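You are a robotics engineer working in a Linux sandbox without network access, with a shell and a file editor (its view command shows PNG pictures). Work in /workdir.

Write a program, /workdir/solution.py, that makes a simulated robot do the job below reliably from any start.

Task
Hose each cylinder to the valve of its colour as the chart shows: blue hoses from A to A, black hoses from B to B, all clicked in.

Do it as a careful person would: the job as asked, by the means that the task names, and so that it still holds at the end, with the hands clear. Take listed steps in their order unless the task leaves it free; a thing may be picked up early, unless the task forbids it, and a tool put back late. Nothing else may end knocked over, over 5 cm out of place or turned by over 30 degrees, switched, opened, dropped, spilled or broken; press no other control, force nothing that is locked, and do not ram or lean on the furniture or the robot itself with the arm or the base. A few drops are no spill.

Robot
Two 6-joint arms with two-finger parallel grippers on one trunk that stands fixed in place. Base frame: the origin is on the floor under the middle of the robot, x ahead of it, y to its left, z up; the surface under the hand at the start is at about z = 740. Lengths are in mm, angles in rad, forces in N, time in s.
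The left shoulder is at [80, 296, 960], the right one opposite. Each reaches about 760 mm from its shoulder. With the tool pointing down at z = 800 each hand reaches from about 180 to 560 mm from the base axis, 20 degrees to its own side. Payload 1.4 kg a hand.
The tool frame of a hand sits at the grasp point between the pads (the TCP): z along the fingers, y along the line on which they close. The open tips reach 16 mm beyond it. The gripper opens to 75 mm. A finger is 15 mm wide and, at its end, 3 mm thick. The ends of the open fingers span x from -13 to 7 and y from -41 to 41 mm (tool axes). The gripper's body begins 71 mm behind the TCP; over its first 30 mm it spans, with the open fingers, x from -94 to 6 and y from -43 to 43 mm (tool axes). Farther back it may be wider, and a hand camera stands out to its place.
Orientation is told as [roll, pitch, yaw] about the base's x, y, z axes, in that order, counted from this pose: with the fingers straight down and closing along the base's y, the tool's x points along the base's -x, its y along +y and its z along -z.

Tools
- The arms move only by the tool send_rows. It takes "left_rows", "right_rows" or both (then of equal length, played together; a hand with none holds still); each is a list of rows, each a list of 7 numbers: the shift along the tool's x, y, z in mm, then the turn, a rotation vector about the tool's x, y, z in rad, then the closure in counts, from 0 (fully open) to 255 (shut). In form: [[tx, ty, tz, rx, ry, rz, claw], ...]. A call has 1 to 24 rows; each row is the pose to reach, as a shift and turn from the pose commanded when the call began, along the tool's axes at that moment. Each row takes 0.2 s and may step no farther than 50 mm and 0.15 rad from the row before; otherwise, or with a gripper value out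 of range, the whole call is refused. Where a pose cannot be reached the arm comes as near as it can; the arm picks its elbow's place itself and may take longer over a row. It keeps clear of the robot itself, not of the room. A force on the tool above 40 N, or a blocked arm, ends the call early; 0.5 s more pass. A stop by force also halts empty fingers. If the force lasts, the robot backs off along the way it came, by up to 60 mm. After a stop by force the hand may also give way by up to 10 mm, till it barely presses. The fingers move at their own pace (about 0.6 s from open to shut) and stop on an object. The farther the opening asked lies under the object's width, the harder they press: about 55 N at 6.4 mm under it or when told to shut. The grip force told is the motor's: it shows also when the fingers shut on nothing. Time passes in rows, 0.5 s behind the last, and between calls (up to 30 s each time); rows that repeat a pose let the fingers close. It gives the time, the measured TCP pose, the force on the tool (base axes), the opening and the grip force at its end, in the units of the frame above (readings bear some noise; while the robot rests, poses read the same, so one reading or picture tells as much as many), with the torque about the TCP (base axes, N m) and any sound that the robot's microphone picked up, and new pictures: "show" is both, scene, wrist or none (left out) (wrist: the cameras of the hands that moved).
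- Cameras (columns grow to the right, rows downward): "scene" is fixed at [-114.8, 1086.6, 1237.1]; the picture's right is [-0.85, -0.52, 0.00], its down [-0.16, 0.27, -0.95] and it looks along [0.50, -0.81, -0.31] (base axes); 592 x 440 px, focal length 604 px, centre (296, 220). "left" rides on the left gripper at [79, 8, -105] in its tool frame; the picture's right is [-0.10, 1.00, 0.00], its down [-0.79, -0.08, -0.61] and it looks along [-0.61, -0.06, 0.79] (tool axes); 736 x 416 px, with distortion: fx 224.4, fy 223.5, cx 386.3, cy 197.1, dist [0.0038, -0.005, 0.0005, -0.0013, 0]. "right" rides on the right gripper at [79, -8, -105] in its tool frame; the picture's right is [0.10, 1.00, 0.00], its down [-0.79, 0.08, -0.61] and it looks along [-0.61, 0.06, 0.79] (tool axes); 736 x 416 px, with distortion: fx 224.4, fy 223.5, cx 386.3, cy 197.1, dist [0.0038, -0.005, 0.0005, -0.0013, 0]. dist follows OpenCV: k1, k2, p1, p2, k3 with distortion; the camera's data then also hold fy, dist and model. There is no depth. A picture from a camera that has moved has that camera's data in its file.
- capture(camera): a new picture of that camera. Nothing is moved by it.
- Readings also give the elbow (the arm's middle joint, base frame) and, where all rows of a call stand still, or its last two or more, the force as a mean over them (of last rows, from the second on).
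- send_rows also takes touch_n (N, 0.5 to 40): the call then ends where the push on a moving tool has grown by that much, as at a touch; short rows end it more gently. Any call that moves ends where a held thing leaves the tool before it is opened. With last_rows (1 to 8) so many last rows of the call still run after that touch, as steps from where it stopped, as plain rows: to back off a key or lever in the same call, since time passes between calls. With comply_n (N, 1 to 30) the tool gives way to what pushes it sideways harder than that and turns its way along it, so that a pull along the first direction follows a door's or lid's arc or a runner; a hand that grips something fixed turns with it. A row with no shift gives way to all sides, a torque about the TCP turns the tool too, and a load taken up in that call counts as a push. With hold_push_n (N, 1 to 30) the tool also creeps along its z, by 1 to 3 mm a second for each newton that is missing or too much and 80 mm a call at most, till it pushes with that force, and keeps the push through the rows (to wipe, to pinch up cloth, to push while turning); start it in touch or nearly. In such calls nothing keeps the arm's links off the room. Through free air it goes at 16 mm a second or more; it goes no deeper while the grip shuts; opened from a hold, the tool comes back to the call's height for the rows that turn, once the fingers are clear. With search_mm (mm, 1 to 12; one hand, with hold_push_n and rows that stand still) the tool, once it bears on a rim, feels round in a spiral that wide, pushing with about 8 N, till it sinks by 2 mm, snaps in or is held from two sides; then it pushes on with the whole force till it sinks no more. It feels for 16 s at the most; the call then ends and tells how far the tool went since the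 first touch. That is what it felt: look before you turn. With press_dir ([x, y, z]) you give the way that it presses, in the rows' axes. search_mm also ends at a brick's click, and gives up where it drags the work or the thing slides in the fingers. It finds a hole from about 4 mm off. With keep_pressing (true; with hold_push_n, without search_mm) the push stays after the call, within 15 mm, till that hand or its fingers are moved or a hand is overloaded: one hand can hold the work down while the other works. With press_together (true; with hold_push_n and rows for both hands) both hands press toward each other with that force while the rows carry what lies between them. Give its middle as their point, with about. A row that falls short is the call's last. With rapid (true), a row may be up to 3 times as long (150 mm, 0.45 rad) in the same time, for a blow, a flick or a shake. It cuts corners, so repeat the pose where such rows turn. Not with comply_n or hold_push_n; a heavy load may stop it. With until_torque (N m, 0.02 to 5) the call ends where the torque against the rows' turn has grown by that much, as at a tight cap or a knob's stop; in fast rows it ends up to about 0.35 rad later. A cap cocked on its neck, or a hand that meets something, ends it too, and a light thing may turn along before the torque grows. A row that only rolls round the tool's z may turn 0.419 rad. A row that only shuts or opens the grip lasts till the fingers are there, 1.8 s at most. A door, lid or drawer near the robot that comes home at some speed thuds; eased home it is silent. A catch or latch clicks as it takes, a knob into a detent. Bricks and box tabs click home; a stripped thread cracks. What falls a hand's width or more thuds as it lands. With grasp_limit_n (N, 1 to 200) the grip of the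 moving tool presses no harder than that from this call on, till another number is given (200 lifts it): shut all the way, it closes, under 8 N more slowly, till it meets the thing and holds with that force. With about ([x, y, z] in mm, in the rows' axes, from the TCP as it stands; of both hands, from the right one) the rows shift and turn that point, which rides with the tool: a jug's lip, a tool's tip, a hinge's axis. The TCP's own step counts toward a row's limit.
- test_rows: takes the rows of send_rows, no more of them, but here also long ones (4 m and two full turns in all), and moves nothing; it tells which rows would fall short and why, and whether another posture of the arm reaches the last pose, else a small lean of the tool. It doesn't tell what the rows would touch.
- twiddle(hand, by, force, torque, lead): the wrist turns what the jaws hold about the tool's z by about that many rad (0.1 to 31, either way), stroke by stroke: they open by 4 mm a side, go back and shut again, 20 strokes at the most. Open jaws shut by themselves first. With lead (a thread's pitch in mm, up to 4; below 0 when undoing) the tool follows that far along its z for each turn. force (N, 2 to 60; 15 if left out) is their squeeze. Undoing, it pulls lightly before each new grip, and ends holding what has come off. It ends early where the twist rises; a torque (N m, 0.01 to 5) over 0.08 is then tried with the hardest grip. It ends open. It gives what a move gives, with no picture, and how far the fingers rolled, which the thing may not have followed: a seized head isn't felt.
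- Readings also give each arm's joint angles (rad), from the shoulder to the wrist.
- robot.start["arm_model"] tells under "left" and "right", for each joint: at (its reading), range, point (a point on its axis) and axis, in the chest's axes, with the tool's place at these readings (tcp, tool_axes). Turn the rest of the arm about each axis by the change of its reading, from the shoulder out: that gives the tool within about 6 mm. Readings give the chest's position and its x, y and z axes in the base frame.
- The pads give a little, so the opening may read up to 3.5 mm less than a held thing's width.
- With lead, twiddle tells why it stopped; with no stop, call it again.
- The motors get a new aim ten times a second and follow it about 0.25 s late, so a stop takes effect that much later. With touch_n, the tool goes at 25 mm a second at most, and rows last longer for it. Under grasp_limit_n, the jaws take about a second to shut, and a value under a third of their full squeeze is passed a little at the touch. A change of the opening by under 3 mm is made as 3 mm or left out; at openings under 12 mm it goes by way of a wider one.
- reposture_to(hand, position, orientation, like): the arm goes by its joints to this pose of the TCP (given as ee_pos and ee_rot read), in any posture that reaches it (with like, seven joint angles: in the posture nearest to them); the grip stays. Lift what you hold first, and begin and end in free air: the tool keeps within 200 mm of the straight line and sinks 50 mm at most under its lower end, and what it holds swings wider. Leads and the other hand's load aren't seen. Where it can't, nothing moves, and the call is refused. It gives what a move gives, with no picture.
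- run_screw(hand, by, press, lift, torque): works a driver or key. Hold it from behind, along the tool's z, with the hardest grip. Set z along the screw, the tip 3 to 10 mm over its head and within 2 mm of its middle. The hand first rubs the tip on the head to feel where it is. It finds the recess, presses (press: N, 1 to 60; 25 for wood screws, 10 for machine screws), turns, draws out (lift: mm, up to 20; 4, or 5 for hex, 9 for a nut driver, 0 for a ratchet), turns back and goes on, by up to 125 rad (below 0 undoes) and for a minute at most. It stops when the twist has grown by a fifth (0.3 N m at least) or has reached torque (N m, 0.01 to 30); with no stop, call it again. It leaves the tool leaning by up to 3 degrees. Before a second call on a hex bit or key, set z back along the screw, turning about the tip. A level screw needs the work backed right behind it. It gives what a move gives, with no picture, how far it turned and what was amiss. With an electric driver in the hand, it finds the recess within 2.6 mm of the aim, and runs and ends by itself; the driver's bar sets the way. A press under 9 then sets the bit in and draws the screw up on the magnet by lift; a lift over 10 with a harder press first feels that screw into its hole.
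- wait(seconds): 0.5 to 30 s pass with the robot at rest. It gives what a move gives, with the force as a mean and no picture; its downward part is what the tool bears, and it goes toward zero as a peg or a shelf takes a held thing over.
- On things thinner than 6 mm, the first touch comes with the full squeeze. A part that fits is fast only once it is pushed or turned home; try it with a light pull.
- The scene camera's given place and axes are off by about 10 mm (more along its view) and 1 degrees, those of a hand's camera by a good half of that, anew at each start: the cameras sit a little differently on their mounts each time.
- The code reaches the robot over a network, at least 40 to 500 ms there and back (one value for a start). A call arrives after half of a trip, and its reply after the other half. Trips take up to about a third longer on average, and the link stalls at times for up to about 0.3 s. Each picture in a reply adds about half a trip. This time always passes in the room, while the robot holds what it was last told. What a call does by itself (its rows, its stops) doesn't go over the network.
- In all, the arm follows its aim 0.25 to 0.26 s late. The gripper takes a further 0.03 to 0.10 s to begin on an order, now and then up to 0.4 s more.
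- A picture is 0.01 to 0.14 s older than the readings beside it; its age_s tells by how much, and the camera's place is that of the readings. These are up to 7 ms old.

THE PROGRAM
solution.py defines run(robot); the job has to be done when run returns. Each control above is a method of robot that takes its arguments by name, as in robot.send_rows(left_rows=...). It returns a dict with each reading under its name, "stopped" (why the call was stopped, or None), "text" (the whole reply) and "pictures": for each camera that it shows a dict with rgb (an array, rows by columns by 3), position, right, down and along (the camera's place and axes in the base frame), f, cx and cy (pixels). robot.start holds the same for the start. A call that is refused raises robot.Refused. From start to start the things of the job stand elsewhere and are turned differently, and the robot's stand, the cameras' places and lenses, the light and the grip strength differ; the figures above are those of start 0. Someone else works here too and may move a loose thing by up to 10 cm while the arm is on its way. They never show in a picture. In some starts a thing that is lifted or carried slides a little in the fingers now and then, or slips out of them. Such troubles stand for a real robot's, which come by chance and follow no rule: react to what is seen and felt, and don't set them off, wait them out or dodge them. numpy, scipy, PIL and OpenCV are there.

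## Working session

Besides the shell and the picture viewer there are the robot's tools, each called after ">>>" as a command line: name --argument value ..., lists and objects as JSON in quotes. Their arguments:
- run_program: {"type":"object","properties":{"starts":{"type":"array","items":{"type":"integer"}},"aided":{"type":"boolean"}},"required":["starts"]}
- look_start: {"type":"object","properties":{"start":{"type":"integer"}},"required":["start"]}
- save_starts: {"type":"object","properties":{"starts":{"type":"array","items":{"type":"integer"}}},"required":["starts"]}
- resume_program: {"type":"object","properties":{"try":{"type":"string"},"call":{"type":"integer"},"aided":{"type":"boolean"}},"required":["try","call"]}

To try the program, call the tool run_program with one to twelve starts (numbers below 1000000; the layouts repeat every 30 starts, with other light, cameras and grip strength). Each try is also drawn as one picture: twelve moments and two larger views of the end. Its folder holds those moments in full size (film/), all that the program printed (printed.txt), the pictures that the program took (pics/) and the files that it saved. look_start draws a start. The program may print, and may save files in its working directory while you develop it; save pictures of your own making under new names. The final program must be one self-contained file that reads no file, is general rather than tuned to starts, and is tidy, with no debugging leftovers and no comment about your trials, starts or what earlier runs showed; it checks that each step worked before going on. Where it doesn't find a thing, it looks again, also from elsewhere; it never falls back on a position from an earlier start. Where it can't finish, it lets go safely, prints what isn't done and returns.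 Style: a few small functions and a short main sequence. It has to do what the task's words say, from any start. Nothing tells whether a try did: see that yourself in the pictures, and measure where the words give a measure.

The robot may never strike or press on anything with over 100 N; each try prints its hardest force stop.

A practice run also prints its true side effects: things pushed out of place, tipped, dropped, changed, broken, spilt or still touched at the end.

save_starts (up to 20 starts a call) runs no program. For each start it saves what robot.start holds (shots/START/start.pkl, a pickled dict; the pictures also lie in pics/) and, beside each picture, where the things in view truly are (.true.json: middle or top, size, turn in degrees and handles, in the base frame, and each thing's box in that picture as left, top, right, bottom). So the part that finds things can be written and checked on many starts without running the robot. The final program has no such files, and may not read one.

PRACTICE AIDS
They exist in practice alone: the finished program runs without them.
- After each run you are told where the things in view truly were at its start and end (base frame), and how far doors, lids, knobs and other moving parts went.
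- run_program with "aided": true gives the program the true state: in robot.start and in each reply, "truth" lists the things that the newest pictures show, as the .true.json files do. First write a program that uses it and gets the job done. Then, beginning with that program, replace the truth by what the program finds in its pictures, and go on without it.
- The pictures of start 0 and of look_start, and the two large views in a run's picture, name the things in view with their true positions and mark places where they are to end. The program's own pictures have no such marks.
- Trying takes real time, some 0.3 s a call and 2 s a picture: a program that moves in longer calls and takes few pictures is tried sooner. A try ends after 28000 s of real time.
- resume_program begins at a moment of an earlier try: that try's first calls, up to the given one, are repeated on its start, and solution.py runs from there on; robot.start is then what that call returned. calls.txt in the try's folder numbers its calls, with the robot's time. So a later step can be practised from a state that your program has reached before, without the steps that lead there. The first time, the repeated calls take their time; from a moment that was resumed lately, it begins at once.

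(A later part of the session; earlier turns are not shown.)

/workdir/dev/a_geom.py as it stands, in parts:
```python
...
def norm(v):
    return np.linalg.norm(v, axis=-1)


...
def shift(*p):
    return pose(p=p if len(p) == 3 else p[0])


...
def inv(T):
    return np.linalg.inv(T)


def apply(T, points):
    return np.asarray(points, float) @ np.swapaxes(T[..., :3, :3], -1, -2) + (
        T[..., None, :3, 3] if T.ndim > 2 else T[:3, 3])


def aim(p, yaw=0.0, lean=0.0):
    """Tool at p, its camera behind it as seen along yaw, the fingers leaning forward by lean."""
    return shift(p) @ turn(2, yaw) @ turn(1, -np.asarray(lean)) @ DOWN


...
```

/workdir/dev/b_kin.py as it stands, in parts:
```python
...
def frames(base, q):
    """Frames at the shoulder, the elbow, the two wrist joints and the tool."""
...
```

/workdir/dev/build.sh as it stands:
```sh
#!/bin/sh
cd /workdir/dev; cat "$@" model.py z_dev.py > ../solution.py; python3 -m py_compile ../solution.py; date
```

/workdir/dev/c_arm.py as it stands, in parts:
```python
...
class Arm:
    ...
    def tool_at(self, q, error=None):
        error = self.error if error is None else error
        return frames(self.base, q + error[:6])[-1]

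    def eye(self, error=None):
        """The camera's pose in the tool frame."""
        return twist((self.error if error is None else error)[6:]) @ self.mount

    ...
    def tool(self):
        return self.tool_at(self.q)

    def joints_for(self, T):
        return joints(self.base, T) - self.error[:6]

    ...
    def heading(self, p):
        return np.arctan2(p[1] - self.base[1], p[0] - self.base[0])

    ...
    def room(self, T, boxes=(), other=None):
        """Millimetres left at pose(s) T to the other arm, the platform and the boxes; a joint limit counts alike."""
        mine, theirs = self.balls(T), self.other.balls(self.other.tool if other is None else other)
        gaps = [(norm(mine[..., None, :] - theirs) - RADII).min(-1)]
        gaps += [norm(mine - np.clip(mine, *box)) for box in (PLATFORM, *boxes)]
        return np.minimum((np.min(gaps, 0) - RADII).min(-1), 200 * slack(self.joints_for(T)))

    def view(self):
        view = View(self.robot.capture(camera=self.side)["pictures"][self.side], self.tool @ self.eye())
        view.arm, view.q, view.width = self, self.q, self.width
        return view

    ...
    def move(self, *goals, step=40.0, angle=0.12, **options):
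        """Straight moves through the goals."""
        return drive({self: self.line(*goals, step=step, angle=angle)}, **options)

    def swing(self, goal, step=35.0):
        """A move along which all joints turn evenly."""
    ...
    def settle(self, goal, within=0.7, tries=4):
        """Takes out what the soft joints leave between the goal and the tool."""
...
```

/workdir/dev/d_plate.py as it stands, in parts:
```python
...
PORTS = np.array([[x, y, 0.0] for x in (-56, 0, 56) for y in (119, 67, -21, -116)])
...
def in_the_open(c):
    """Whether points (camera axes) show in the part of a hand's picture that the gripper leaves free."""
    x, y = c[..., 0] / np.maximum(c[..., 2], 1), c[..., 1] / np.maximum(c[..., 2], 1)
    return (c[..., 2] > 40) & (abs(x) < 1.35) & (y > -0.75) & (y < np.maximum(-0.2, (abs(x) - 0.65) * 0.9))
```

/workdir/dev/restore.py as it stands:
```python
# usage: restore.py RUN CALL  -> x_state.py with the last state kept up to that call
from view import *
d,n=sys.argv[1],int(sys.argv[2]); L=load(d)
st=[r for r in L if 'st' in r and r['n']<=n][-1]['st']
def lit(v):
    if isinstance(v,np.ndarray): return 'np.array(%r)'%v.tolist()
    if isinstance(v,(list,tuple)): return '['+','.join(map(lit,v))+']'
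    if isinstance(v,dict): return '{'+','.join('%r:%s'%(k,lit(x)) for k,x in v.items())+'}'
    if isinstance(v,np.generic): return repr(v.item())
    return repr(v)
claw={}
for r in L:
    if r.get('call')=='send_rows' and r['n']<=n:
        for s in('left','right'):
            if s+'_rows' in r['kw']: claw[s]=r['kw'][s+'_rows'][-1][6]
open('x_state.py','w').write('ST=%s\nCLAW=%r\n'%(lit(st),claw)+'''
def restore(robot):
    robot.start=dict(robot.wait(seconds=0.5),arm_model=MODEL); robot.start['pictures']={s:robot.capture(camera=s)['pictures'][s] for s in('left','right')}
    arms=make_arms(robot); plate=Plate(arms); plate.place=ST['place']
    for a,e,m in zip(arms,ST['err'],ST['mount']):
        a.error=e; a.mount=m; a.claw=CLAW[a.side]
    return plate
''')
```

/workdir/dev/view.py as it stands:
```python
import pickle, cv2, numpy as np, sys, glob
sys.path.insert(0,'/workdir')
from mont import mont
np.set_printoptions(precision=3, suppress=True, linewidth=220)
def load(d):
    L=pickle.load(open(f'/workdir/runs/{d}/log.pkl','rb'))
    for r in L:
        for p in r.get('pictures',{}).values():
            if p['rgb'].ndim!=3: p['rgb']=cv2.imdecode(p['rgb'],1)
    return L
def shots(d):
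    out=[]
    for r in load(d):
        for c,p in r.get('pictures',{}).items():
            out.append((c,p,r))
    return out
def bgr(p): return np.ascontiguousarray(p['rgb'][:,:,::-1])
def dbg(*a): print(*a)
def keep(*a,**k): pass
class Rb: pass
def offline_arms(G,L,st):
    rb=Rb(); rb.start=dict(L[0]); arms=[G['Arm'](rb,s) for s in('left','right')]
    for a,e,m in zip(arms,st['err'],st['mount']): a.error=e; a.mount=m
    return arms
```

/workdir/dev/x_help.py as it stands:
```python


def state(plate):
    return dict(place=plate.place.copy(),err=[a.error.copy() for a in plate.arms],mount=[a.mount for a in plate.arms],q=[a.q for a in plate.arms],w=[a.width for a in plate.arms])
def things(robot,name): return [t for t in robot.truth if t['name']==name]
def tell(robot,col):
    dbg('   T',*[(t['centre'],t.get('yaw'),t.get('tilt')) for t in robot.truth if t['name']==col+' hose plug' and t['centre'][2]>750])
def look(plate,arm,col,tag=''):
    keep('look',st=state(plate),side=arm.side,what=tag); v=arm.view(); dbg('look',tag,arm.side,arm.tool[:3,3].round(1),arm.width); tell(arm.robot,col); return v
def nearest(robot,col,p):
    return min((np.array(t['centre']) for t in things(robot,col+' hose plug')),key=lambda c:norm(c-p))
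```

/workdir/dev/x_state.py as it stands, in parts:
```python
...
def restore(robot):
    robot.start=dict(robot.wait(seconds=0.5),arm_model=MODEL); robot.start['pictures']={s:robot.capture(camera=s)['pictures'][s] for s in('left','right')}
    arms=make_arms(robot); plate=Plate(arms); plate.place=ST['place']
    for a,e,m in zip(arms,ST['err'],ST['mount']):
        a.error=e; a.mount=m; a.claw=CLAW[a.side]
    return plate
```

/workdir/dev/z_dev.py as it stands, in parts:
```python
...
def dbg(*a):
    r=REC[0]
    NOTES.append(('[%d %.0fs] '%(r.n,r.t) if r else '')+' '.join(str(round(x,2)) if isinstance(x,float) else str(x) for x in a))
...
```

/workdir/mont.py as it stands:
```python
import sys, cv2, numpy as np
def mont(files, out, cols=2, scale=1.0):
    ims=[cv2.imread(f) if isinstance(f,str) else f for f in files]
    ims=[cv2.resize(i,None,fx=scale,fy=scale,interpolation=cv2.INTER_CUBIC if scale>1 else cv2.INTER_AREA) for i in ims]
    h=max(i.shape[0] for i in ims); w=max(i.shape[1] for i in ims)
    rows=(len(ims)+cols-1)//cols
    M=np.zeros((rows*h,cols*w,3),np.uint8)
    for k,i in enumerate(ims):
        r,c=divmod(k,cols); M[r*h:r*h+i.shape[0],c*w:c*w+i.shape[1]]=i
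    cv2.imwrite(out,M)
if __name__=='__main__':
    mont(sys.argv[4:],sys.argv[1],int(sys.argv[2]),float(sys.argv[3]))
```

View /workdir/start0/pics/000_scene.png

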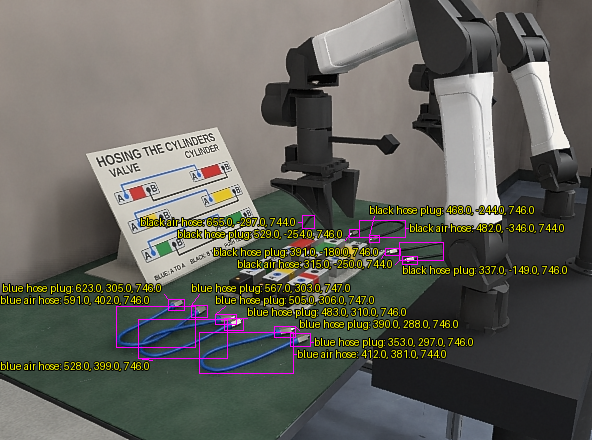

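```bash
cd /workdir/runs; for s in 32 36 39; do echo == $s; grep -v -E 'True$|   T$|survey|room' 016_start$s/notes.txt | cut -c1-150 | paste -sd' ' | sed 's/\[[0-9]* [0-9]*s\]    T/ T/g; s/ \[\([0-9]* [0-9]*s\)\]/\n[\1]/g; s/\.0,/,/g; s/\.0\]/]/g'; done
```

```text
== 32
[36 64s] right -1.6 0.8 [437.713 -17.675 877.974] False
[51 89s] look pre90 left [234.9 206.9 844.2] 28.2
[57 95s] look pre30 left [237.1 206.  784.8] 28.2
[61 98s] look at left [235.1 205.  757.4] 28.0
[61 98s] [-3.6  5.4  9.7]
[63 100s] look held left [238.4 204.2 757.4] 13.7
[68 111s] look present left [199.2  75.8 973.7] 13.6  T ([206, 67, 968], -150, 29) ([196, -20, 834], -107, 17)
[71 116s] look far right [186.7 -93.1 866. ] 36.0  T ([206, 67, 968], -150, 29) ([182, -2, 834], -143, 17)
[73 118s] look far right [ 260.4 -109.2  865.9] 36.0  T ([206, 67, 968], -150, 29) ([196, -20, 832], -107, 17)
[74 118s] look present left [199.2  76.  973.5] 13.6  T ([206, 67, 968], -150, 29) ([187, -30, 834], -106, 14)
[74 118s] hang [ -12.203 -106.003 -139.504] -38.5
[75 120s]   >> right hand out of reach, approached as far as the arm can: row 4 (row 4: the arm would meet the robot's body; short by 13.0 mm and 0.07
[76 120s] look side right [196.4 -97.5 857.3] 36.0  T ([206, 67, 968], -150, 29) ([197, -17, 833], -108, 17)
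[78 122s] look side right [210.6 -92.5 850.4] 36.0  T ([206, 67, 968], -150, 29) ([195, -20, 832], -107, 17)
[82 126s] look near right [200.3 -69.4 829.9] 36.0  T ([206, 67, 968], -150, 29) ([195, -20, 832], -107, 17)
[84 128s]   >> right hand out of reach, approached as far as the arm can: row 1 (row 1: the arm would meet the robot's body; short by 4.0 mm and 0.017
[86 129s] look at right [188.  -38.6 838.5] 36.0  T ([206, 67, 967], -150, 29) ([199, -4, 837], -115, 19)
[88 130s] look held right [188.1 -38.4 838.6] 0.0  T ([206, 67, 967], -150, 29) ([177, -15, 833], -115, 16)
[92 136s] look over left [327.6 113.4 905.2] 13.6  T ([340, 102, 905], -128, 5) ([457, -45, 880], -53, 9)
[93 136s] look over right [430.2 -59.  891.8] 0.0  T ([340, 102, 905], -128, 5) ([456, -46, 880], -53, 8)
[97 141s]   >> right hand out of reach, approached as far as the arm can: row 1 (row 1: the arm would meet the robot's body; short by 31.0 mm and 0.0 
[111 171s] look pre90 right [ 237.1 -200.5  847.3] 27.0
[116 176s] look pre30 right [ 235.2 -202.6  785.1] 27.0
[120 180s] look at right [ 235.2 -202.9  755.2] 27.0
[120 180s] [ 1.1  0.  -0.1]
[122 181s] look held right [ 234.4 -202.9  755.3] 13.6
[127 192s] look present right [198.7 -76.7 977.4] 13.6  T ([202, -74, 966], 147, 33) ([199, 18, 826], 102, 16)
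[130 197s] look far left [188.8  92.2 868.6] 35.6  T ([202, -74, 966], 147, 33) ([187, -12, 844], 142, 21)
[132 200s] look far left [260.7 108.4 864.3] 35.6  T ([201, -74, 966], 147, 33) ([196, 23, 825], 101, 15)
[133 200s] look present right [198.6 -76.9 977.3] 13.6  T ([201, -74, 966], 147, 33) ([190, 25, 825], 101, 15)
[133 200s] hang [  -8.59   101.89  -152.287] 36.74
[134 201s]   >> left hand out of reach, approached as far as the arm can: row 4 (row 4: the arm would meet the robot's body; short by 9.0 mm and 0.052
[135 201s] look side left [194.8  94.8 847.9] 35.6  T ([201, -74, 966], 147, 33) ([205, 24, 816], 94, 14)
[137 204s] look side left [212.7  86.3 843.7] 35.6  T ([201, -74, 966], 147, 33) ([197, 15, 824], 101, 17)
[143 209s] look near left [202.8  63.8 821.1] 35.6  T ([201, -74, 965], 147, 33) ([197, 16, 823], 101, 17)
[146 212s] look at left [191.4  33.1 829.5] 35.6  T ([201, -74, 965], 147, 33) ([201, -8, 833], 113, 21)
[148 214s] look held left [191.9  32.4 830.3] 0.0  T ([201, -74, 965], 147, 33) ([182, 8, 829], 115, 17)
[152 219s] look over left [324.   66.5 899.6] 0.0  T ([448, -155, 898], 112, 0) ([440, -95, 803], 102, 17)
[153 219s] look over right [ 438.2 -155.5  903.7] 13.6  T ([448, -155, 898], 112, 0) ([450, -124, 812], 104, 28) cpu 7
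== 36
[43 80s] calib 19 [460.134  16.527 777.725  -0.023] 0.92 [-1.4 -0.2  0.2 -3.8  0.5  0.7  6.2  3.3 -4.2 -0.2  0.3 -0.1] [-1.8 -0.   0.4 -0.7  0.6  1.4 
[45 82s] calib 20 [459.593  15.699 777.736  -0.025] 0.93 [-1.5 -0.2  0.1 -3.8  0.5  0.7  6.2  3.3 -4.2 -0.2  0.3 -0.1] [-1.9 -0.3  0.7 -0.7  0.6  1.5 
[54 102s] look pre90 left [288.  272.8 844.7] 28.3
[58 107s] look pre30 left [288.2 273.2 784.7] 28.3
[62 111s] look at left [289.6 273.6 755.8] 28.3
[62 111s] [1.2 2.1 4.2]
[64 113s] look held left [287.5 272.8 755.6] 13.3
[65 116s]   >> left hand out of reach, approached as far as the arm can: row 11 (row 11: joint 4 at its end (1 is at the shoulder); short by 9.0 mm an
[68 123s] look present left [251.5  68.7 976.9] 13.3  T ([238, 72, 958], -136, 34) ([249, 4, 820], -94, 24)
[71 129s] look far right [251.1 -94.  864.6] 36.0  T ([238, 72, 958], -137, 34) ([253, -19, 813], -87, 17)
[73 131s] look far right [ 322.1 -110.   864.5] 36.0  T ([238, 72, 958], -137, 34) ([261, -25, 813], -86, 14)
[74 131s] look present left [251.   68.6 976.8] 13.3  T ([238, 72, 958], -137, 34) ([261, -26, 806], -79, 15)
[74 131s] hang [   9.964  -94.634 -170.839] -33.75
[76 134s] look side right [241.5 -89.3 824.6] 36.0  T ([238, 72, 958], -137, 34) ([253, -19, 813], -86, 17)
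[78 137s] look side right [285.2 -87.7 823.2] 36.0  T ([238, 72, 958], -137, 34) ([253, -19, 812], -86, 17)
[84 143s] look near right [274.7 -64.8 801.8] 36.0  T ([238, 72, 958], -137, 34) ([252, -19, 813], -87, 17)
[86 146s] look at right [263.3 -33.9 811.3] 36.0  T ([238, 72, 958], -137, 34) ([252, -2, 818], -94, 19)
[88 147s] look held right [262.1 -34.8 810.5] 0.0  T ([238, 72, 958], -137, 34) ([241, -8, 816], -101, 18)
[92 153s] look over left [392.  157.2 900.8] 13.3  T ([387, 160, 886], -113, 1) ([373, 85, 796], -103, 11)
[93 153s] look over right [499.9 -28.1 899.7] 0.0  T ([387, 160, 886], -113, 1) ([373, 102, 791], -103, 17)
[111 193s] look pre90 right [ 300.4 -223.7  843.4] 27.0
[117 199s] look pre30 right [ 300.3 -223.4  785.6] 27.0
[121 203s] look at right [ 301.5 -224.2  755.1] 27.0
[121 203s] [-0.7  0.   1.7]
[123 205s] look held right [ 301.3 -223.8  755.1] 13.7
[127 216s] look present right [250.4 -71.5 973.6] 13.7  T ([246, -57, 966], 140, 33) ([249, 28, 828], 98, 18)
[130 222s] look far left [252.4  93.2 868.1] 35.4  T ([246, -58, 966], 140, 33) ([270, -48, 844], 157, 31)
[132 224s] look far left [324.2 107.9 867.9] 35.4  T ([246, -58, 966], 140, 33) ([236, 18, 822], 104, 19)
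[133 224s] look present right [250.4 -71.7 973.4] 13.7  T ([246, -58, 966], 140, 33) ([251, 18, 820], 106, 18)
[133 224s] hang [   0.623   89.672 -153.374] 39.34
[135 227s] look side left [232.7  77.2 839.7] 35.4  T ([246, -58, 966], 140, 33) ([265, 57, 820], 96, 8)
[137 230s] look side left [276.1  79.9 838.8] 35.4  T ([246, -58, 966], 140, 33) ([257, 4, 836], 100, 22)
[143 236s] look near left [264.6  57.1 815.1] 35.4  T ([246, -58, 966], 140, 33) ([248, 32, 820], 96, 17)
[147 241s] look at left [254.3  24.7 826.4] 35.4  T ([246, -58, 966], 140, 33) ([243, 7, 840], 116, 20)
[149 242s] look held left [253.8  24.5 826.7] 0.0  T ([246, -58, 966], 140, 33) ([233, 10, 840], 116, 19)
[153 249s] look over left [392.3 104.7 901.8] 0.0  T ([496, -105, 895], 114, 1) ([478, -43, 801], 106, 16)
[154 249s] look over right [ 492.8 -123.4  895.4] 13.7  T ([496, -105, 895], 114, 1) ([491, -46, 797], 103, 17) cpu 8
== 39
[39 69s] right -1.6 0.8 [498.772 -38.219 877.822] False
[45 76s] calib 19 [498.76  -18.28  777.675   0.008] 0.83 [-0.5 -0.5  0.9  0.2  3.6  1.   2.7 -1.5 -2.5 -0.2 -0.4 -0. ] [ 0.5 -0.3  0.5 -0.7 -0.1 -1.5 
[54 95s] look pre90 left [279.1 206.6 844.2] 28.1
[57 97s] look pre30 left [280.5 206.9 784.7] 28.1
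[61 101s] look at left [280.8 206.4 756.1] 28.1
[61 101s] [-0.7 -0.1  1.2]
[63 102s] look held left [280.6 206.2 756. ] 13.8
[67 112s] look present left [285.6  66.5 973.4] 13.5  T ([291, 56, 965], -135, 34) ([302, -37, 821], -87, 17)
[70 117s] look far right [290.1 -93.8 864.9] 35.9  T ([291, 56, 965], -135, 34) ([308, -34, 820], -87, 17)
[72 120s] look far right [ 361.3 -108.9  864.3] 35.9  T ([291, 56, 965], -135, 34) ([294, -25, 823], -89, 21)
[73 120s] look present left [284.7  66.  973.6] 13.5  T ([291, 56, 965], -135, 34) ([315, -34, 814], -91, 13)
[73 120s] hang [  30.257 -100.008 -159.562] -27.08
[75 122s] look side right [296.7 -97.8 833.6] 35.9  T ([291, 56, 965], -135, 34) ([306, -34, 821], -88, 17)
[77 124s] look side right [339.7 -95.  831. ] 35.9  T ([291, 56, 965], -135, 34) ([308, -33, 820], -87, 17)
[82 129s] look near right [324.2 -74.  808.3] 35.9  T ([291, 56, 965], -135, 34) ([308, -33, 820], -87, 17)
[85 132s] look at right [317.  -41.3 819.4] 35.9  T ([291, 56, 965], -135, 34) ([306, -25, 825], -93, 18)
[87 134s] look held right [317.3 -41.5 819.5] 0.0  T ([291, 56, 965], -135, 34) ([313, -24, 825], -95, 18)
[91 139s] look over left [424.4 121.1 896.4] 13.5  T ([435, 110, 894], -117, 1) ([445, 42, 799], -102, 16)
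[92 139s] look over right [540.  -59.7 900.1] 0.0  T ([436, 110, 894], -117, 1) ([430, 44, 799], -104, 15)
[110 176s] look pre90 right [ 362.2 -341.7  844.4] 27.0
[113 178s] look pre30 right [ 362.4 -341.8  784.9] 27.0
[117 182s] look at right [ 362.  -340.6  756.2] 27.0
[117 182s] [ 0.6 -0.1  1.3]
[119 183s] look held right [ 361.6 -340.5  756.2] 13.5
[120 186s]   >> right hand out of reach, approached as far as the arm can: row 11 (row 11: joint 4 at its end (1 is at the shoulder); short by 13.0 mm
[123 193s] look present right [285.5 -66.6 975.2] 13.5  T ([287, -67, 961], 134, 33) ([302, 39, 825], 89, 13)
[126 198s] look far left [290.5  92.2 865.1] 35.6  T ([287, -67, 961], 134, 34) ([303, 22, 816], 87, 17)
[128 201s] look far left [362.9 108.8 865.8] 35.6  T ([287, -67, 961], 134, 34) ([289, 10, 823], 88, 23)
[129 201s] look present right [285.4 -66.7 975.1] 13.5  T ([287, -67, 961], 134, 34) ([309, 17, 814], 90, 16)
[129 201s] hang [  23.57    83.73  -161.127] 28.17
[131 203s] look side left [290.9  81.1 833.1] 35.6  T ([287, -67, 961], 134, 34) ([312, 1, 808], 84, 22)
[133 205s] look side left [334.4  78.5 831.4] 35.6  T ([287, -68, 961], 134, 34) ([297, 22, 815], 86, 17)
[138 210s] look near left [322.8  56.  808.2] 35.6  T ([287, -68, 961], 134, 34) ([303, 23, 816], 87, 17)
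[142 214s] look at left [311.9  23.2 819.8] 35.6  T ([287, -68, 961], 134, 34) ([304, -7, 826], 100, 20)
[144 215s] look held left [310.5  24.4 818.7] 0.0  T ([287, -68, 961], 134, 34) ([304, -9, 828], 101, 22)
[148 221s] look over left [426.9  69.5 899.1] 0.0  T ([545, -157, 887], 108, 1) ([536, -85, 789], 96, 13)
[149 221s] look over right [ 536.6 -156.1  897.3] 13.5  T ([545, -157, 887], 108, 1) ([536, -84, 790], 96, 13) cpu 8
```

```bash
cd /workdir/dev; cat > t14.py <<'E'
from view import *
d=sys.argv[1]; ns=[int(x) for x in sys.argv[3:]]
S=[(c,p,r) for c,p,r in shots(d) if r['n'] in ns]
ims=[]
for c,p,r in S:
    im=bgr(p); cv2.putText(im,'%d %s'%(r['n'],c),(5,15),0,0.5,(0,255,255),1); ims.append(im)
mont(ims,'/workdir/v/m.png',int(sys.argv[2]))
E
python3 t14.py 016_start39 2 75 77 82 85 87 88
```

```text
(no output)
```

View /workdir/v/m.png

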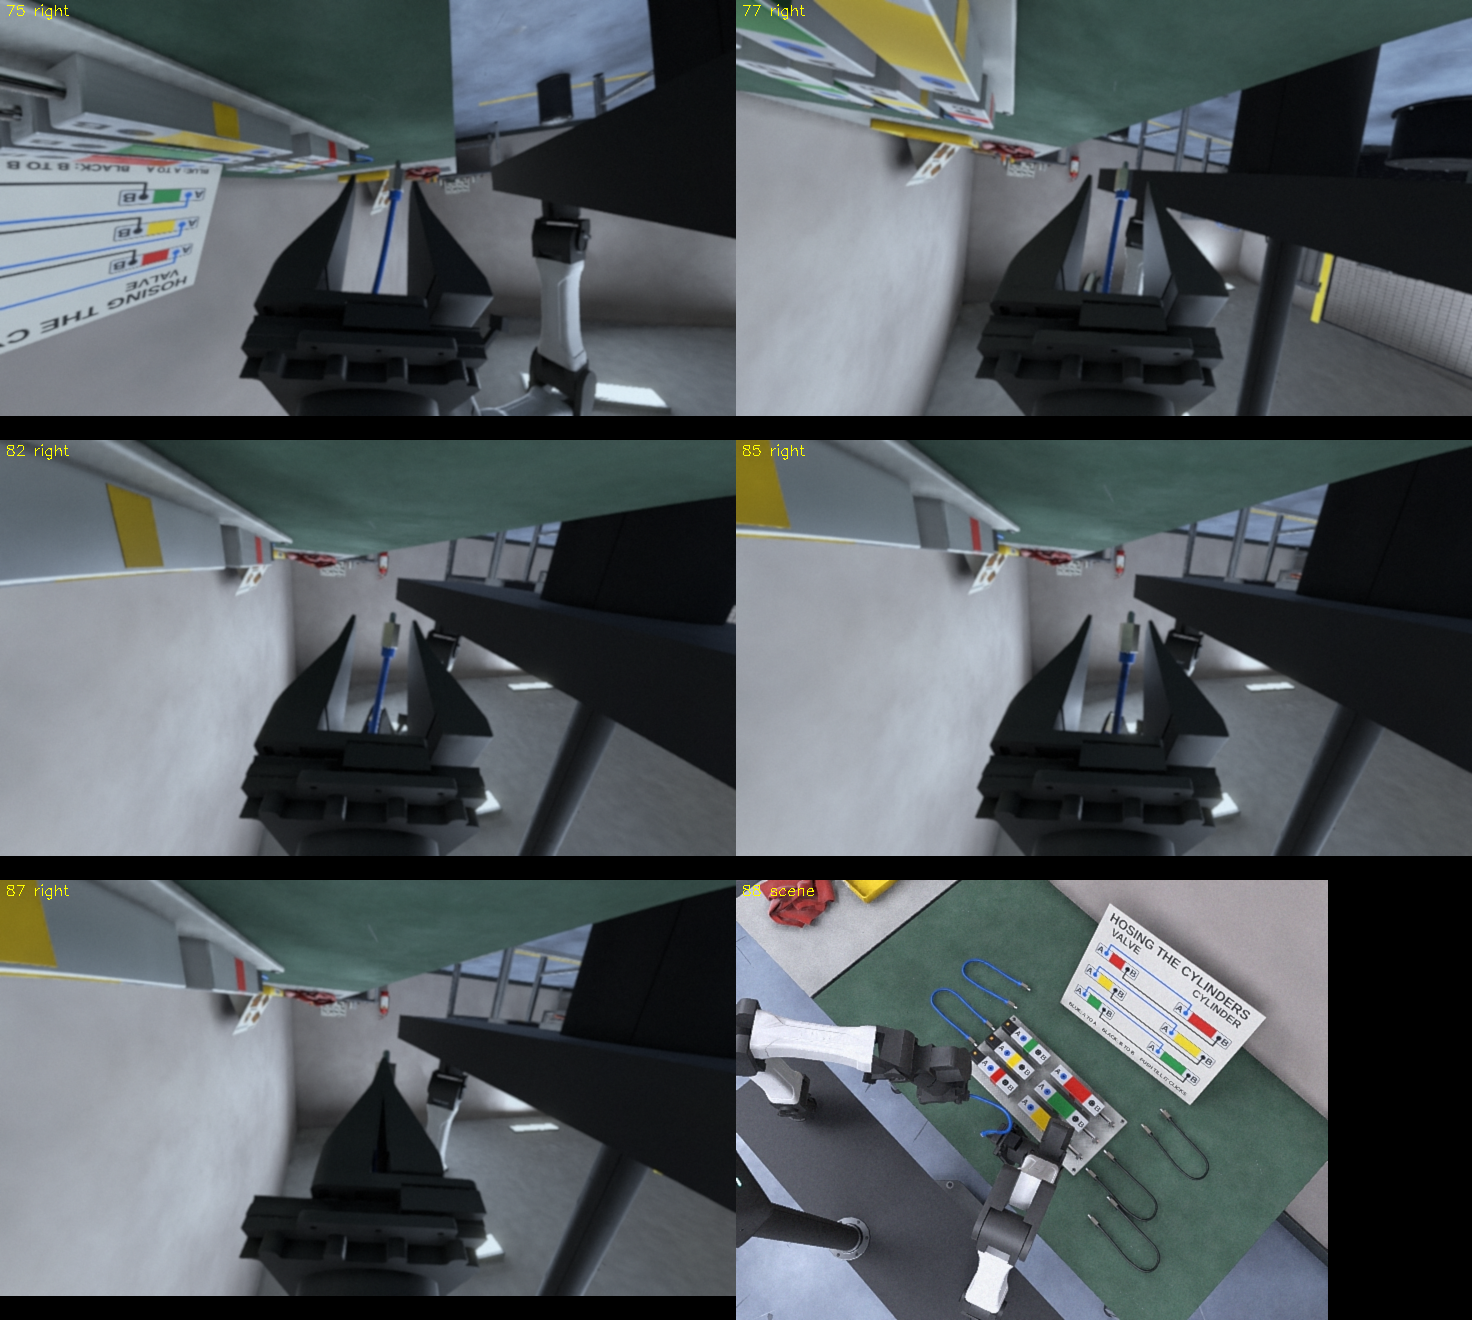

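```bash
cd /workdir/dev; python3 - <<'E'
from view import *
L=load('016_start39')
r=[r for r in L if r.get('truth') and r['n']<=92][-3]
for t in r['truth']: print(t)
print(L[0]['truth'][:30])
E
cat e9.py e10.py e11.py; sed -n 88,96p ../runs/016_start39/calls.txt | cut -c1-200
```

```text
{'name': 'blue air hose', 'centre': [432.0, 37.0, 931.0], 'corners': [[423.0, -11.0, 958.0], [436.0, 110.0, 911.0], [436.0, 110.0, 911.0], [423.0, -11.0, 951.0]], 'top_z': 993.0}
{'name': 'blue hose plug', 'centre': [435.0, 110.0, 894.0], 'size': [15.0, 13.0, 38.0], 'yaw': -117.0, 'tilt': 1, 'foot_top_z': [875.0, 913.0]}
{'name': 'blue hose plug', 'centre': [437.0, 42.0, 801.0], 'size': [15.0, 13.0, 38.0], 'yaw': -104.0, 'tilt': 15, 'foot_top_z': [781.0, 821.0]}
{'name': 'blue air hose', 'centre': [495.0, 290.0, 744.0], 'corners': [[466.0, 207.0, 746.0], [528.0, 209.0, 746.0], [516.0, 350.0, 743.0], [471.0, 350.0, 743.0]], 'top_z': 746.0}
{'name': 'blue hose plug', 'centre': [467.0, 191.0, 746.0], 'size': [15.0, 13.0, 38.0], 'yaw': 1.0, 'tilt': 90, 'foot_top_z': [740.0, 753.0]}
{'name': 'blue hose plug', 'centre': [529.0, 192.0, 746.0], 'size': [15.0, 13.0, 38.0], 'yaw': 1.0, 'tilt': 90, 'foot_top_z': [740.0, 753.0]}
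{'name': 'blue air hose', 'centre': [619.0, 297.0, 744.0], 'corners': [[605.0, 211.0, 746.0], [666.0, 223.0, 746.0], [629.0, 360.0, 743.0], [584.0, 352.0, 743.0]], 'top_z': 746.0}
{'name': 'blue hose plug', 'centre': [609.0, 195.0, 746.0], 'size': [15.0, 13.0, 38.0], 'yaw': 12.0, 'tilt': 90, 'foot_top_z': [740.0, 753.0]}
{'name': 'blue hose plug', 'centre': [670.0, 207.0, 746.0], 'size': [15.0, 13.0, 38.0], 'yaw': 12.0, 'tilt': 90, 'foot_top_z': [740.0, 753.0]}
{'name': 'black air hose', 'centre': [390.0, -435.0, 744.0], 'corners': [[410.0, -497.0, 743.0], [425.0, -355.0, 746.0], [363.0, -352.0, 746.0], [365.0, -494.0, 743.0]], 'top_z': 746.0}
{'name': 'black hose plug', 'centre': [363.0, -335.0, 746.0], 'size': [15.0, 13.0, 38.0], 'yaw': -3.0, 'tilt': 90, 'foot_top_z': [740.0, 753.0]}
{'name': 'black hose plug', 'centre': [425.0, -338.0, 746.0], 'size': [15.0, 13.0, 38.0], 'yaw': -3.0, 'tilt': 90, 'foot_top_z': [740.0, 753.0]}
{'name': 'black air hose', 'centre': [469.0, -355.0, 744.0], 'corners': [[446.0, -415.0, 743.0], [492.0, -416.0, 743.0], [501.0, -274.0, 746.0], [439.0, -273.0, 746.0]], 'top_z': 746.0}
{'name': 'black hose plug', 'centre': [439.0, -256.0, 746.0], 'size': [15.0, 13.0, 38.0], 'yaw': 0.0, 'tilt': 90, 'foot_top_z': [740.0, 753.0]}
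{'name': 'black hose plug', 'centre': [501.0, -257.0, 746.0], 'size': [15.0, 13.0, 38.0], 'yaw': 0.0, 'tilt': 90, 'foot_top_z': [740.0, 753.0]}
{'name': 'black air hose', 'centre': [632.0, -377.0, 744.0], 'corners': [[649.0, -440.0, 743.0], [671.0, -299.0, 746.0], [609.0, -292.0, 746.0], [604.0, -434.0, 743.0]], 'top_z': 746.0}
[{'name': 'blue air hose', 'centre': [323.0, 293.0, 744.0], 'corners': [[344.0, 208.0, 746.0], [352.0, 350.0, 743.0], [308.0, 357.0, 743.0], [282.0, 216.0, 746.0]], 'top_z': 746.0}, {'name': 'blue hose plug', 'centre': [280.0, 200.0, 746.0], 'size': [15.0, 13.0, 38.0], 'yaw': -7.0, 'tilt': 90, 'foot_top_z': [740.0, 753.0]}, {'name': 'blue hose plug', 'centre': [342.0, 192.0, 746.0], 'size': [15.0, 13.0, 38.0], 'yaw': -7.0, 'tilt': 90, 'foot_top_z': [740.0, 753.0]}, {'name': 'blue air hose', 'centre': [495.0, 290.0, 744.0], 'corners': [[466.0, 207.0, 746.0], [528.0, 209.0, 746.0], [516.0, 350.0, 743.0], [471.0, 350.0, 743.0]], 'top_z': 746.0}, {'name': 'blue hose plug', 'centre': [467.0, 191.0, 746.0], 'size': [15.0, 13.0, 38.0], 'yaw': 1.0, 'tilt': 90, 'foot_top_z': [740.0, 753.0]}, {'name': 'blue hose plug', 'centre': [529.0, 192.0, 746.0], 'size': [15.0, 13.0, 38.0], 'yaw': 1.0, 'tilt': 90, 'foot_top_z': [740.0, 753.0]}, {'name': 'blue air hose', 'centre': [619.0, 297.0, 744.0], 'corners': [[605.0, 211.0, 746.0], [666.0, 223.0, 746.0], [629.0, 360.0, 743.0], [584.0, 352.0, 743.0]], 'top_z': 746.0}, {'name': 'blue hose plug', 'centre': [609.0, 195.0, 746.0], 'size': [15.0, 13.0, 38.0], 'yaw': 12.0, 'tilt': 90, 'foot_top_z': [740.0, 753.0]}, {'name': 'blue hose plug', 'centre': [670.0, 207.0, 746.0], 'size': [15.0, 13.0, 38.0], 'yaw': 12.0, 'tilt': 90, 'foot_top_z': [740.0, 753.0]}, {'name': 'black air hose', 'centre': [390.0, -435.0, 744.0], 'corners':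 [[410.0, -497.0, 743.0], [425.0, -355.0, 746.0], [363.0, -352.0, 746.0], [365.0, -494.0, 743.0]], 'top_z': 746.0}, {'name': 'black hose plug', 'centre': [363.0, -335.0, 746.0], 'size': [15.0, 13.0, 38.0], 'yaw': -3.0, 'tilt': 90, 'foot_top_z': [740.0, 753.0]}, {'name': 'black hose plug', 'centre': [425.0, -338.0, 746.0], 'size': [15.0, 13.0, 38.0], 'yaw': -3.0, 'tilt': 90, 'foot_top_z': [740.0, 753.0]}, {'name': 'black air hose', 'centre': [469.0, -355.0, 744.0], 'corners': [[446.0, -415.0, 743.0], [492.0, -416.0, 743.0], [501.0, -274.0, 746.0], [439.0, -273.0, 746.0]], 'top_z': 746.0}, {'name': 'black hose plug', 'centre': [439.0, -256.0, 746.0], 'size': [15.0, 13.0, 38.0], 'yaw': 0.0, 'tilt': 90, 'foot_top_z': [740.0, 753.0]}, {'name': 'black hose plug', 'centre': [501.0, -257.0, 746.0], 'size': [15.0, 13.0, 38.0], 'yaw': 0.0, 'tilt': 90, 'foot_top_z': [740.0, 753.0]}, {'name': 'black air hose', 'centre': [632.0, -377.0, 744.0], 'corners': [[649.0, -440.0, 743.0], [671.0, -299.0, 746.0], [609.0, -292.0, 746.0], [604.0, -434.0, 743.0]], 'top_z': 746.0}]
AL=np.radians(54)
def take(plate,Q,col,guess):
    robot=Q.robot; Q.open(36)
    h=Q.heading(guess); d=np.array([np.cos(h),np.sin(h),0])
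    Q.swing(aim(guess-90*d+[0,0,130],h,0.6))
    Q.move(aim(guess-45*d+[0,0,50],h,0.6)); look(plate,Q,col,'far')
    c=nearest(robot,col,guess)
    for dh in(0.5,-0.5):
        dd=np.array([np.cos(h+dh),np.sin(h+dh),0])
        Q.move(aim(c-40*dd+[0,0,35],h+dh,0.7)); look(plate,Q,col,'side')
    c=nearest(robot,col,c)
    G=aim(c-7*d+[0,0,8],h,AL-0.05)
    Q.move(shift(-35*d)@G); Q.settle(shift(-35*d)@G); look(plate,Q,col,'near')
    Q.move(G,step=15); Q.settle(G); look(plate,Q,col,'at')
    Q.open(0); look(plate,Q,col,'held')
    return h
def run(robot):
    L,R=arms=make_arms(robot)
    plate=learn_plate(arms)
    keep('cal',st=state(plate))
    for P,Q,col in((L,R,'blue'),):
        s=P.sign
        P.open(30); P.view()
        t=sorted(things(robot,col+' hose plug'),key=lambda t:t['centre'][0])[1]
        hd=np.radians(t['yaw']-s*90); d=np.array([np.cos(hd),np.sin(hd),0]); c=np.array(t['centre'])
        G=aim([*(c-8*d)[:2],755.3],wrap(hd+np.pi),AL-np.pi/2); dbg('q',P.joints_for(G))
        P.swing(shift(0,0,80)@G); P.move(shift(0,0,25)@G); P.settle(shift(0,0,25)@G); look(plate,P,col,'pre')
        P.move(G,step=12); P.settle(G); look(plate,P,col,'at'); dbg(P.force)
        robot.capture(camera='scene')
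        P.open(0); look(plate,P,col,'held')
        P.move(shift(0,0,220)@G,step=25); look(plate,P,col,'lifted')
        c=np.array([plate.place[0]-150,0,0]); hp=P.heading(c)
        dp=np.array([np.cos(hp),np.sin(hp),0])
        P.swing(aim(c-80*dp+[0,0,1000],hp,0.2),step=25)
        for lean,z in((0.2,1000),(0.55,970),(0.9,940),(0.55,970)):
            P.move(aim(c-80*dp+[0,0,z],hp,lean),step=15,angle=0.06); robot.wait(seconds=2); look(plate,P,col,'present');robot.capture(camera='scene'); tell(robot,col)
        g=min((np.array(t['centre']) for t in things(robot,col+' hose plug') if t['centre'][2]>750),key=lambda c:c[2])
        P.move(shift(0,0,759-g[2]-2)@P.tool,step=6); look(plate,P,col,'stand2')
        g[2]=759
        hq=take(plate,Q,col,nearest(robot,col,g))
        robot.capture(camera='scene')
        drive({Q:Q.line(shift(0,0,100)@Q.tool,step=20)})
        pv,pc=apply(plate.T,PORTS[[8,6]])
        A=aim(pv+[0,20,110],L.heading(pv),AL); B=aim(pc+[0,-30,110],R.heading(pc),AL)
        drive({L:L.line(A,step=20),R:R.line(B,step=20)})
        look(plate,L,col,'over'); look(plate,R,col,'over'); robot.capture(camera='scene')
        for arm,p in((L,pv),(R,pc)):
            h=arm.heading(p); d=np.array([np.cos(h),np.sin(h),0])
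            T=aim(p-8*d+[0,0,45],h,AL); arm.move(T,step=20); arm.settle(T)
            look(plate,L,col,'above'); look(plate,R,col,'above'); robot.capture(camera='scene')
        keep('end',st=state(plate))
def tp(robot,p):
    t=min(things(robot,'blue hose plug'),key=lambda t:norm(np.array(t['centre'])-p)); return np.array(t['centre']),t['tilt']
def run(robot):
    plate=restore(robot); L,R=plate.arms
    p=apply(plate.T,PORTS[8]); dbg('port',p)
    c,t=tp(robot,p); dbg(c,t)
    def say(tag):
        L.view(); c,t=tp(robot,p); dbg(tag,L.tool[:3,3].round(1),'plug',(c-p).round(1),t,'F',L.force,L.width)
    T=shift(p+[0,0,24]-c)@L.tool; L.move(T,step=10); L.settle(T); say('over'); R.view()
    down=L.command[:3,:3].T@[0,0,-1]
    L.move(shift(0,0,-16)@L.tool,step=2,touch_n=6); say('touch')
    drive({L:[L.command]*8},hold_push_n=20,press_dir=list(map(float,down))); L.command=L.read; say('push'); R.view(); robot.capture(camera='scene')
    L.move(shift(0,0,12)@L.tool,step=2,touch_n=8); say('pull')
    L.move(shift(0,0,12)@L.tool,step=2,touch_n=15); say('pull')
    L.move(shift(0,0,-2)@L.tool,step=2)
    L.open(26); say('open'); L.move(L.tool@shift(15,0,-60),step=15); say('away'); robot.capture(camera='scene')
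def run(robot):
    L,R=arms=make_arms(robot)
    for a in arms: park(a)
    for A in arms:
        s=A.sign; A.open(0)
        for dy,lean in((0,0.8),(-0.6,0.8),(0.6,0.3)):
            p=np.array([340,s*40,800.]); T=aim(p,A.heading(p)+s*dy,lean)
            A.swing(shift(0,0,80)@T); A.move(T); A.move(shift(0,0,-35)@T,step=8)
            for k in range(12):
                A.move(shift(0,0,-40-5*k)@T,step=3)
                keep('k',side=A.side,base=A.base,qc=joints(A.base,A.command),q=A.q,F=A.force,M=A.reply[A.side+'_torque'])
                if norm(A.force)>24: break
            A.move(T,shift(0,0,80)@T,step=15)
        park(A)
    T=aim([350,200,900],0.2,0.5)
    for k in range(3):
        T=shift(0,0,10*k)@T
        r=robot.reposture_to(hand='left',position=list(T[:3,3]),orientation=list(Rotation.from_matrix((T@inv(DOWN))[:3,:3]).as_euler('xyz')))
        L.note(r); dbg('rep',untwist(inv(T)@L.read)); L.command=T
        L.move(T); dbg('after',untwist(inv(T)@L.read))
88 134.1 s capture
89 135.8 s send_rows
90 139.0 s send_rows
91 139.2 s capture
92 139.4 s capture
93 139.6 s capture
94 142.5 s send_rows
95 143.8 s send_rows
96 145.0 s send_rows
```

```bash
cd /workdir/dev; python3 - <<'E'
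from view import *
L=load('016_start39')
seen={}
for r in L:
    for t in r.get('truth') or []:
        if 'hose' not in t['name'] and r['n']<94: seen[t['name']]=t
for t in seen.values(): print(t)
print([r['st']['place'] for r in L if r.get('tag')=='cal'])
E
python3 restore.py 016_start39 93; python3 t14.py 016_start39 2 91 92 93
```

```text
[array([498.76 , -18.28 , 777.675,   0.008])]
```

View /workdir/v/m.png

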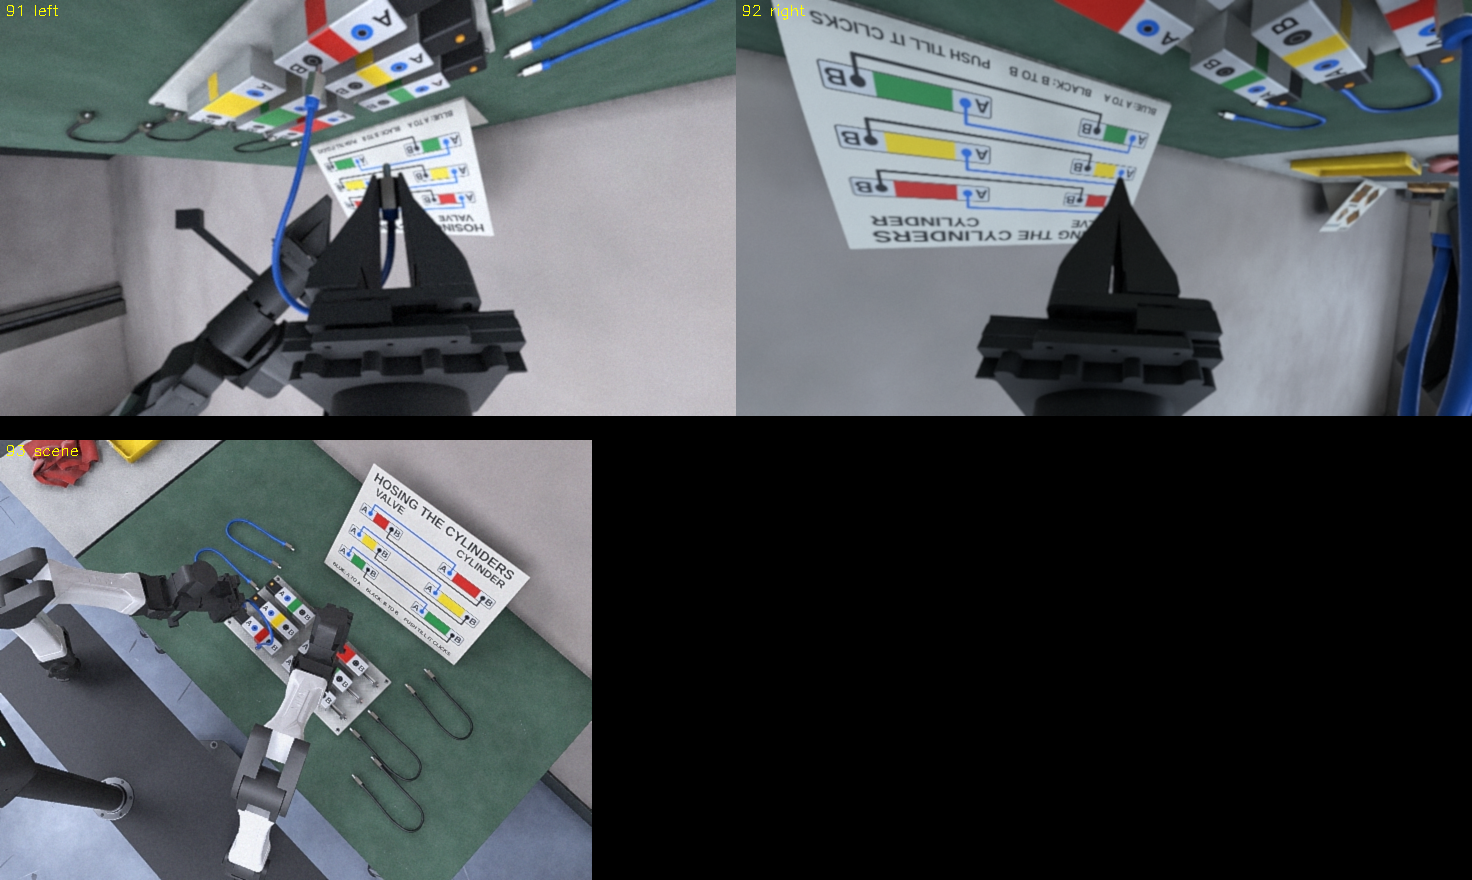

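```bash
cd /workdir/dev; cat >> x_help.py <<'E'
STIFF=np.array([80,80,80,10,10,10.])*1000
def pressed(arm,T,F,tip=(0,0,0)):
    q=arm.joints_for(T); P=lambda q:apply(arm.tool_at(q),tip)
    J=np.array([(P(q+1e-4*e)-P(q))/1e-4 for e in np.eye(6)])
    return frames(arm.base,q+J@F/STIFF)[-1]
def observer(arm,plate,p,h,dist=(90,110,130),want=np.pi/2):
    best=None
    C=[]
    for az in h+np.array([-2.4,-2.1,-1.8,-1.57,-1.3,-1.0,1.0,1.3,1.57,1.8,2.1,2.4]):
      for el in(0.3,0.5,0.7,0.9):
        for d in (130,160,200):
          e=p+d*np.array([-np.cos(az)*np.cos(el),-np.sin(az)*np.cos(el),np.sin(el)])
          for yaw in az+np.arange(-1.5,1.6,0.3):
            for lean in(-0.3,0,0.3,0.6,0.9):
                C.append((*e,yaw,lean,d,az,el))
    C=np.array(C); T=aim(np.zeros(3),C[:,3],C[:,4]); T[:,:3,3]=C[:,:3]-(T@arm.eye())[:,:3,3]
    c=apply(inv(T@arm.eye()),p[None])[:,0]
    ok=in_the_open(c)&in_the_open(c+[10,10,0])&in_the_open(c+[-10,10,0]); T,C=T[ok],C[ok]
    r=arm.room(T,plate.boxes)
    s=np.minimum(r,30)*3-C[:,5]/3-40*abs(np.cos(C[:,6]-h))-20*abs(C[:,7]-0.5)
    dbg('obs',C[s.argmax()],r[s.argmax()])
    return T[s.argmax()]
E
cat > e13.py <<'E'
def tp(robot,p):
    t=min(things(robot,'blue hose plug'),key=lambda t:norm(np.array(t['centre'])-p-[0,0,15])); return np.array(t['centre']),t['tilt']
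def run(robot):
    plate=restore(robot); L,R=plate.arms
    p=apply(plate.T,PORTS[0]); dbg('port',p)
    c,t=tp(robot,L.tool[:3,3]); dbg(c,t)
    tip=apply(inv(L.tool),c-[0,0,19]); dbg('tip',tip)
    def say(tag,both=False):
        keep('look',st=state(plate),what=tag); L.view(); c,t=tp(robot,apply(L.tool,tip)); dbg(tag,'tip',(apply(L.tool,tip)-p).round(1),'truth',(c-p-[0,0,19]).round(1),t,'F',L.force,L.width,'lean',np.degrees(np.arccos(-L.tool[2,2])))
        if both: R.view()
    R.move(shift(-60,-100,40)@R.tool)
    T=shift(p+[0,0,24]-c)@L.tool; L.move(shift(0,0,30)@T,T,step=10); L.settle(T)
    R.swing(observer(R,plate,p,L.heading(p))); say('over',True); robot.capture(camera='scene')
    keep('end',st=state(plate))
E
./build.sh a_geom.py b_kin.py c_arm.py d_plate.py x_help.py x_state.py e13.py
```

```text
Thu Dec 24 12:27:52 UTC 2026
```

>>> resume_program --try "016_start39" --call 93 --aided true

```text
start 39: the program ran to its end; ended at 150 s after 10 calls; force stops 0; side effects: air blue hose0 a is still touched; picture: runs/017_start39/film.png
truly, at the start (base frame, mm): blue air hose middle [323.0, 293.0, 744.0]; blue hose plug middle [280.0, 200.0, 746.0], turned -7.0 degrees; blue hose plug middle [342.0, 192.0, 746.0], turned -7.0 degrees; blue air hose middle [495.0, 290.0, 744.0]; blue hose plug middle [467.0, 191.0, 746.0], turned 1.0 degrees; blue hose plug middle [529.0, 192.0, 746.0], turned 1.0 degrees; blue air hose middle [619.0, 297.0, 744.0]; blue hose plug middle [609.0, 195.0, 746.0], turned 12.0 degrees; blue hose plug middle [670.0, 207.0, 746.0], turned 12.0 degrees; black air hose middle [390.0, -435.0, 744.0]; black hose plug middle [363.0, -335.0, 746.0], turned -3.0 degrees; black hose plug middle [425.0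, -338.0, 746.0], turned -3.0 degrees; black air hose middle [469.0, -355.0, 744.0]; black hose plug middle [439.0, -256.0, 746.0], turned 0.0 degrees; black hose plug middle [501.0, -257.0, 746.0], turned 0.0 degrees; black air hose middle [632.0, -377.0, 744.0]
truly, at the end (base frame, mm): blue air hose middle [435.0, 67.0, 897.0]; blue hose plug middle [443.0, 102.0, 801.0], turned -117.0 degrees; blue hose plug middle [429.0, 46.0, 797.0], turned -108.0 degrees; blue air hose middle [495.0, 290.0, 744.0]; blue hose plug middle [467.0, 191.0, 746.0], turned 1.0 degrees; blue hose plug middle [529.0, 192.0, 746.0], turned 1.0 degrees; blue air hose middle [619.0, 297.0, 744.0]; blue hose plug middle [609.0, 195.0, 746.0], turned 12.0 degrees; blue hose plug middle [670.0, 207.0, 746.0], turned 12.0 degrees; black air hose middle [390.0, -435.0, 744.0]; black hose plug middle [363.0, -335.0, 746.0], turned -3.0 degrees; black hose plug middle [425.0, -338.0, 746.0], turned -3.0 degrees; black air hose middle [469.0, -355.0, 744.0]; black hose plug middle [439.0, -256.0, 746.0], turned 0.0 degrees; black hose plug middle [501.0, -257.0, 746.0], turned 0.0 degrees; black air hose middle [632.0, -377.0, 744.0]
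```

```bash
cd /workdir/dev; cat ../runs/017_start39/notes.txt; cat > t14.py <<'E'
from view import *
# t14.py RUN cols n[:x,y,halfw,scale] ...
d=sys.argv[1]; S={r['n']:(c,p,r) for c,p,r in shots(d)}
ims=[]
for a in sys.argv[3:]:
    n,*z=a.split(':'); c,p,r=S[int(n)]; im=bgr(p)
    if z:
        x,y,h,k=map(int,z[0].split(',')); im=cv2.resize(im[max(0,y-h):y+h,max(0,x-h):x+h],None,fx=k,fy=k,interpolation=cv2.INTER_CUBIC)
    cv2.putText(im,'%d %s'%(r['n'],c),(5,15),0,0.5,(0,255,255),1); ims.append(im)
mont(ims,'/workdir/v/m.png',int(sys.argv[2]))
E
python3 t14.py 017_start39 2 8 9 8:388,170,50,4 10
```

```text
[3 141s] port [441.767 100.248 777.675]
[3 141s] [436. 110. 894.] 1
[3 141s] tip [ 7.208 -5.276 25.17 ]
[6 147s] obs [395.619  12.176 861.424   0.188   0.6   130.      1.088   0.7  ] 28.49
[8 149s] over tip [-0.2  0.   4.5] truth [1.2 1.8 4.3] 1 F [0.2 0.4 0.4] 13.5 lean 52.27
cpu 0
```

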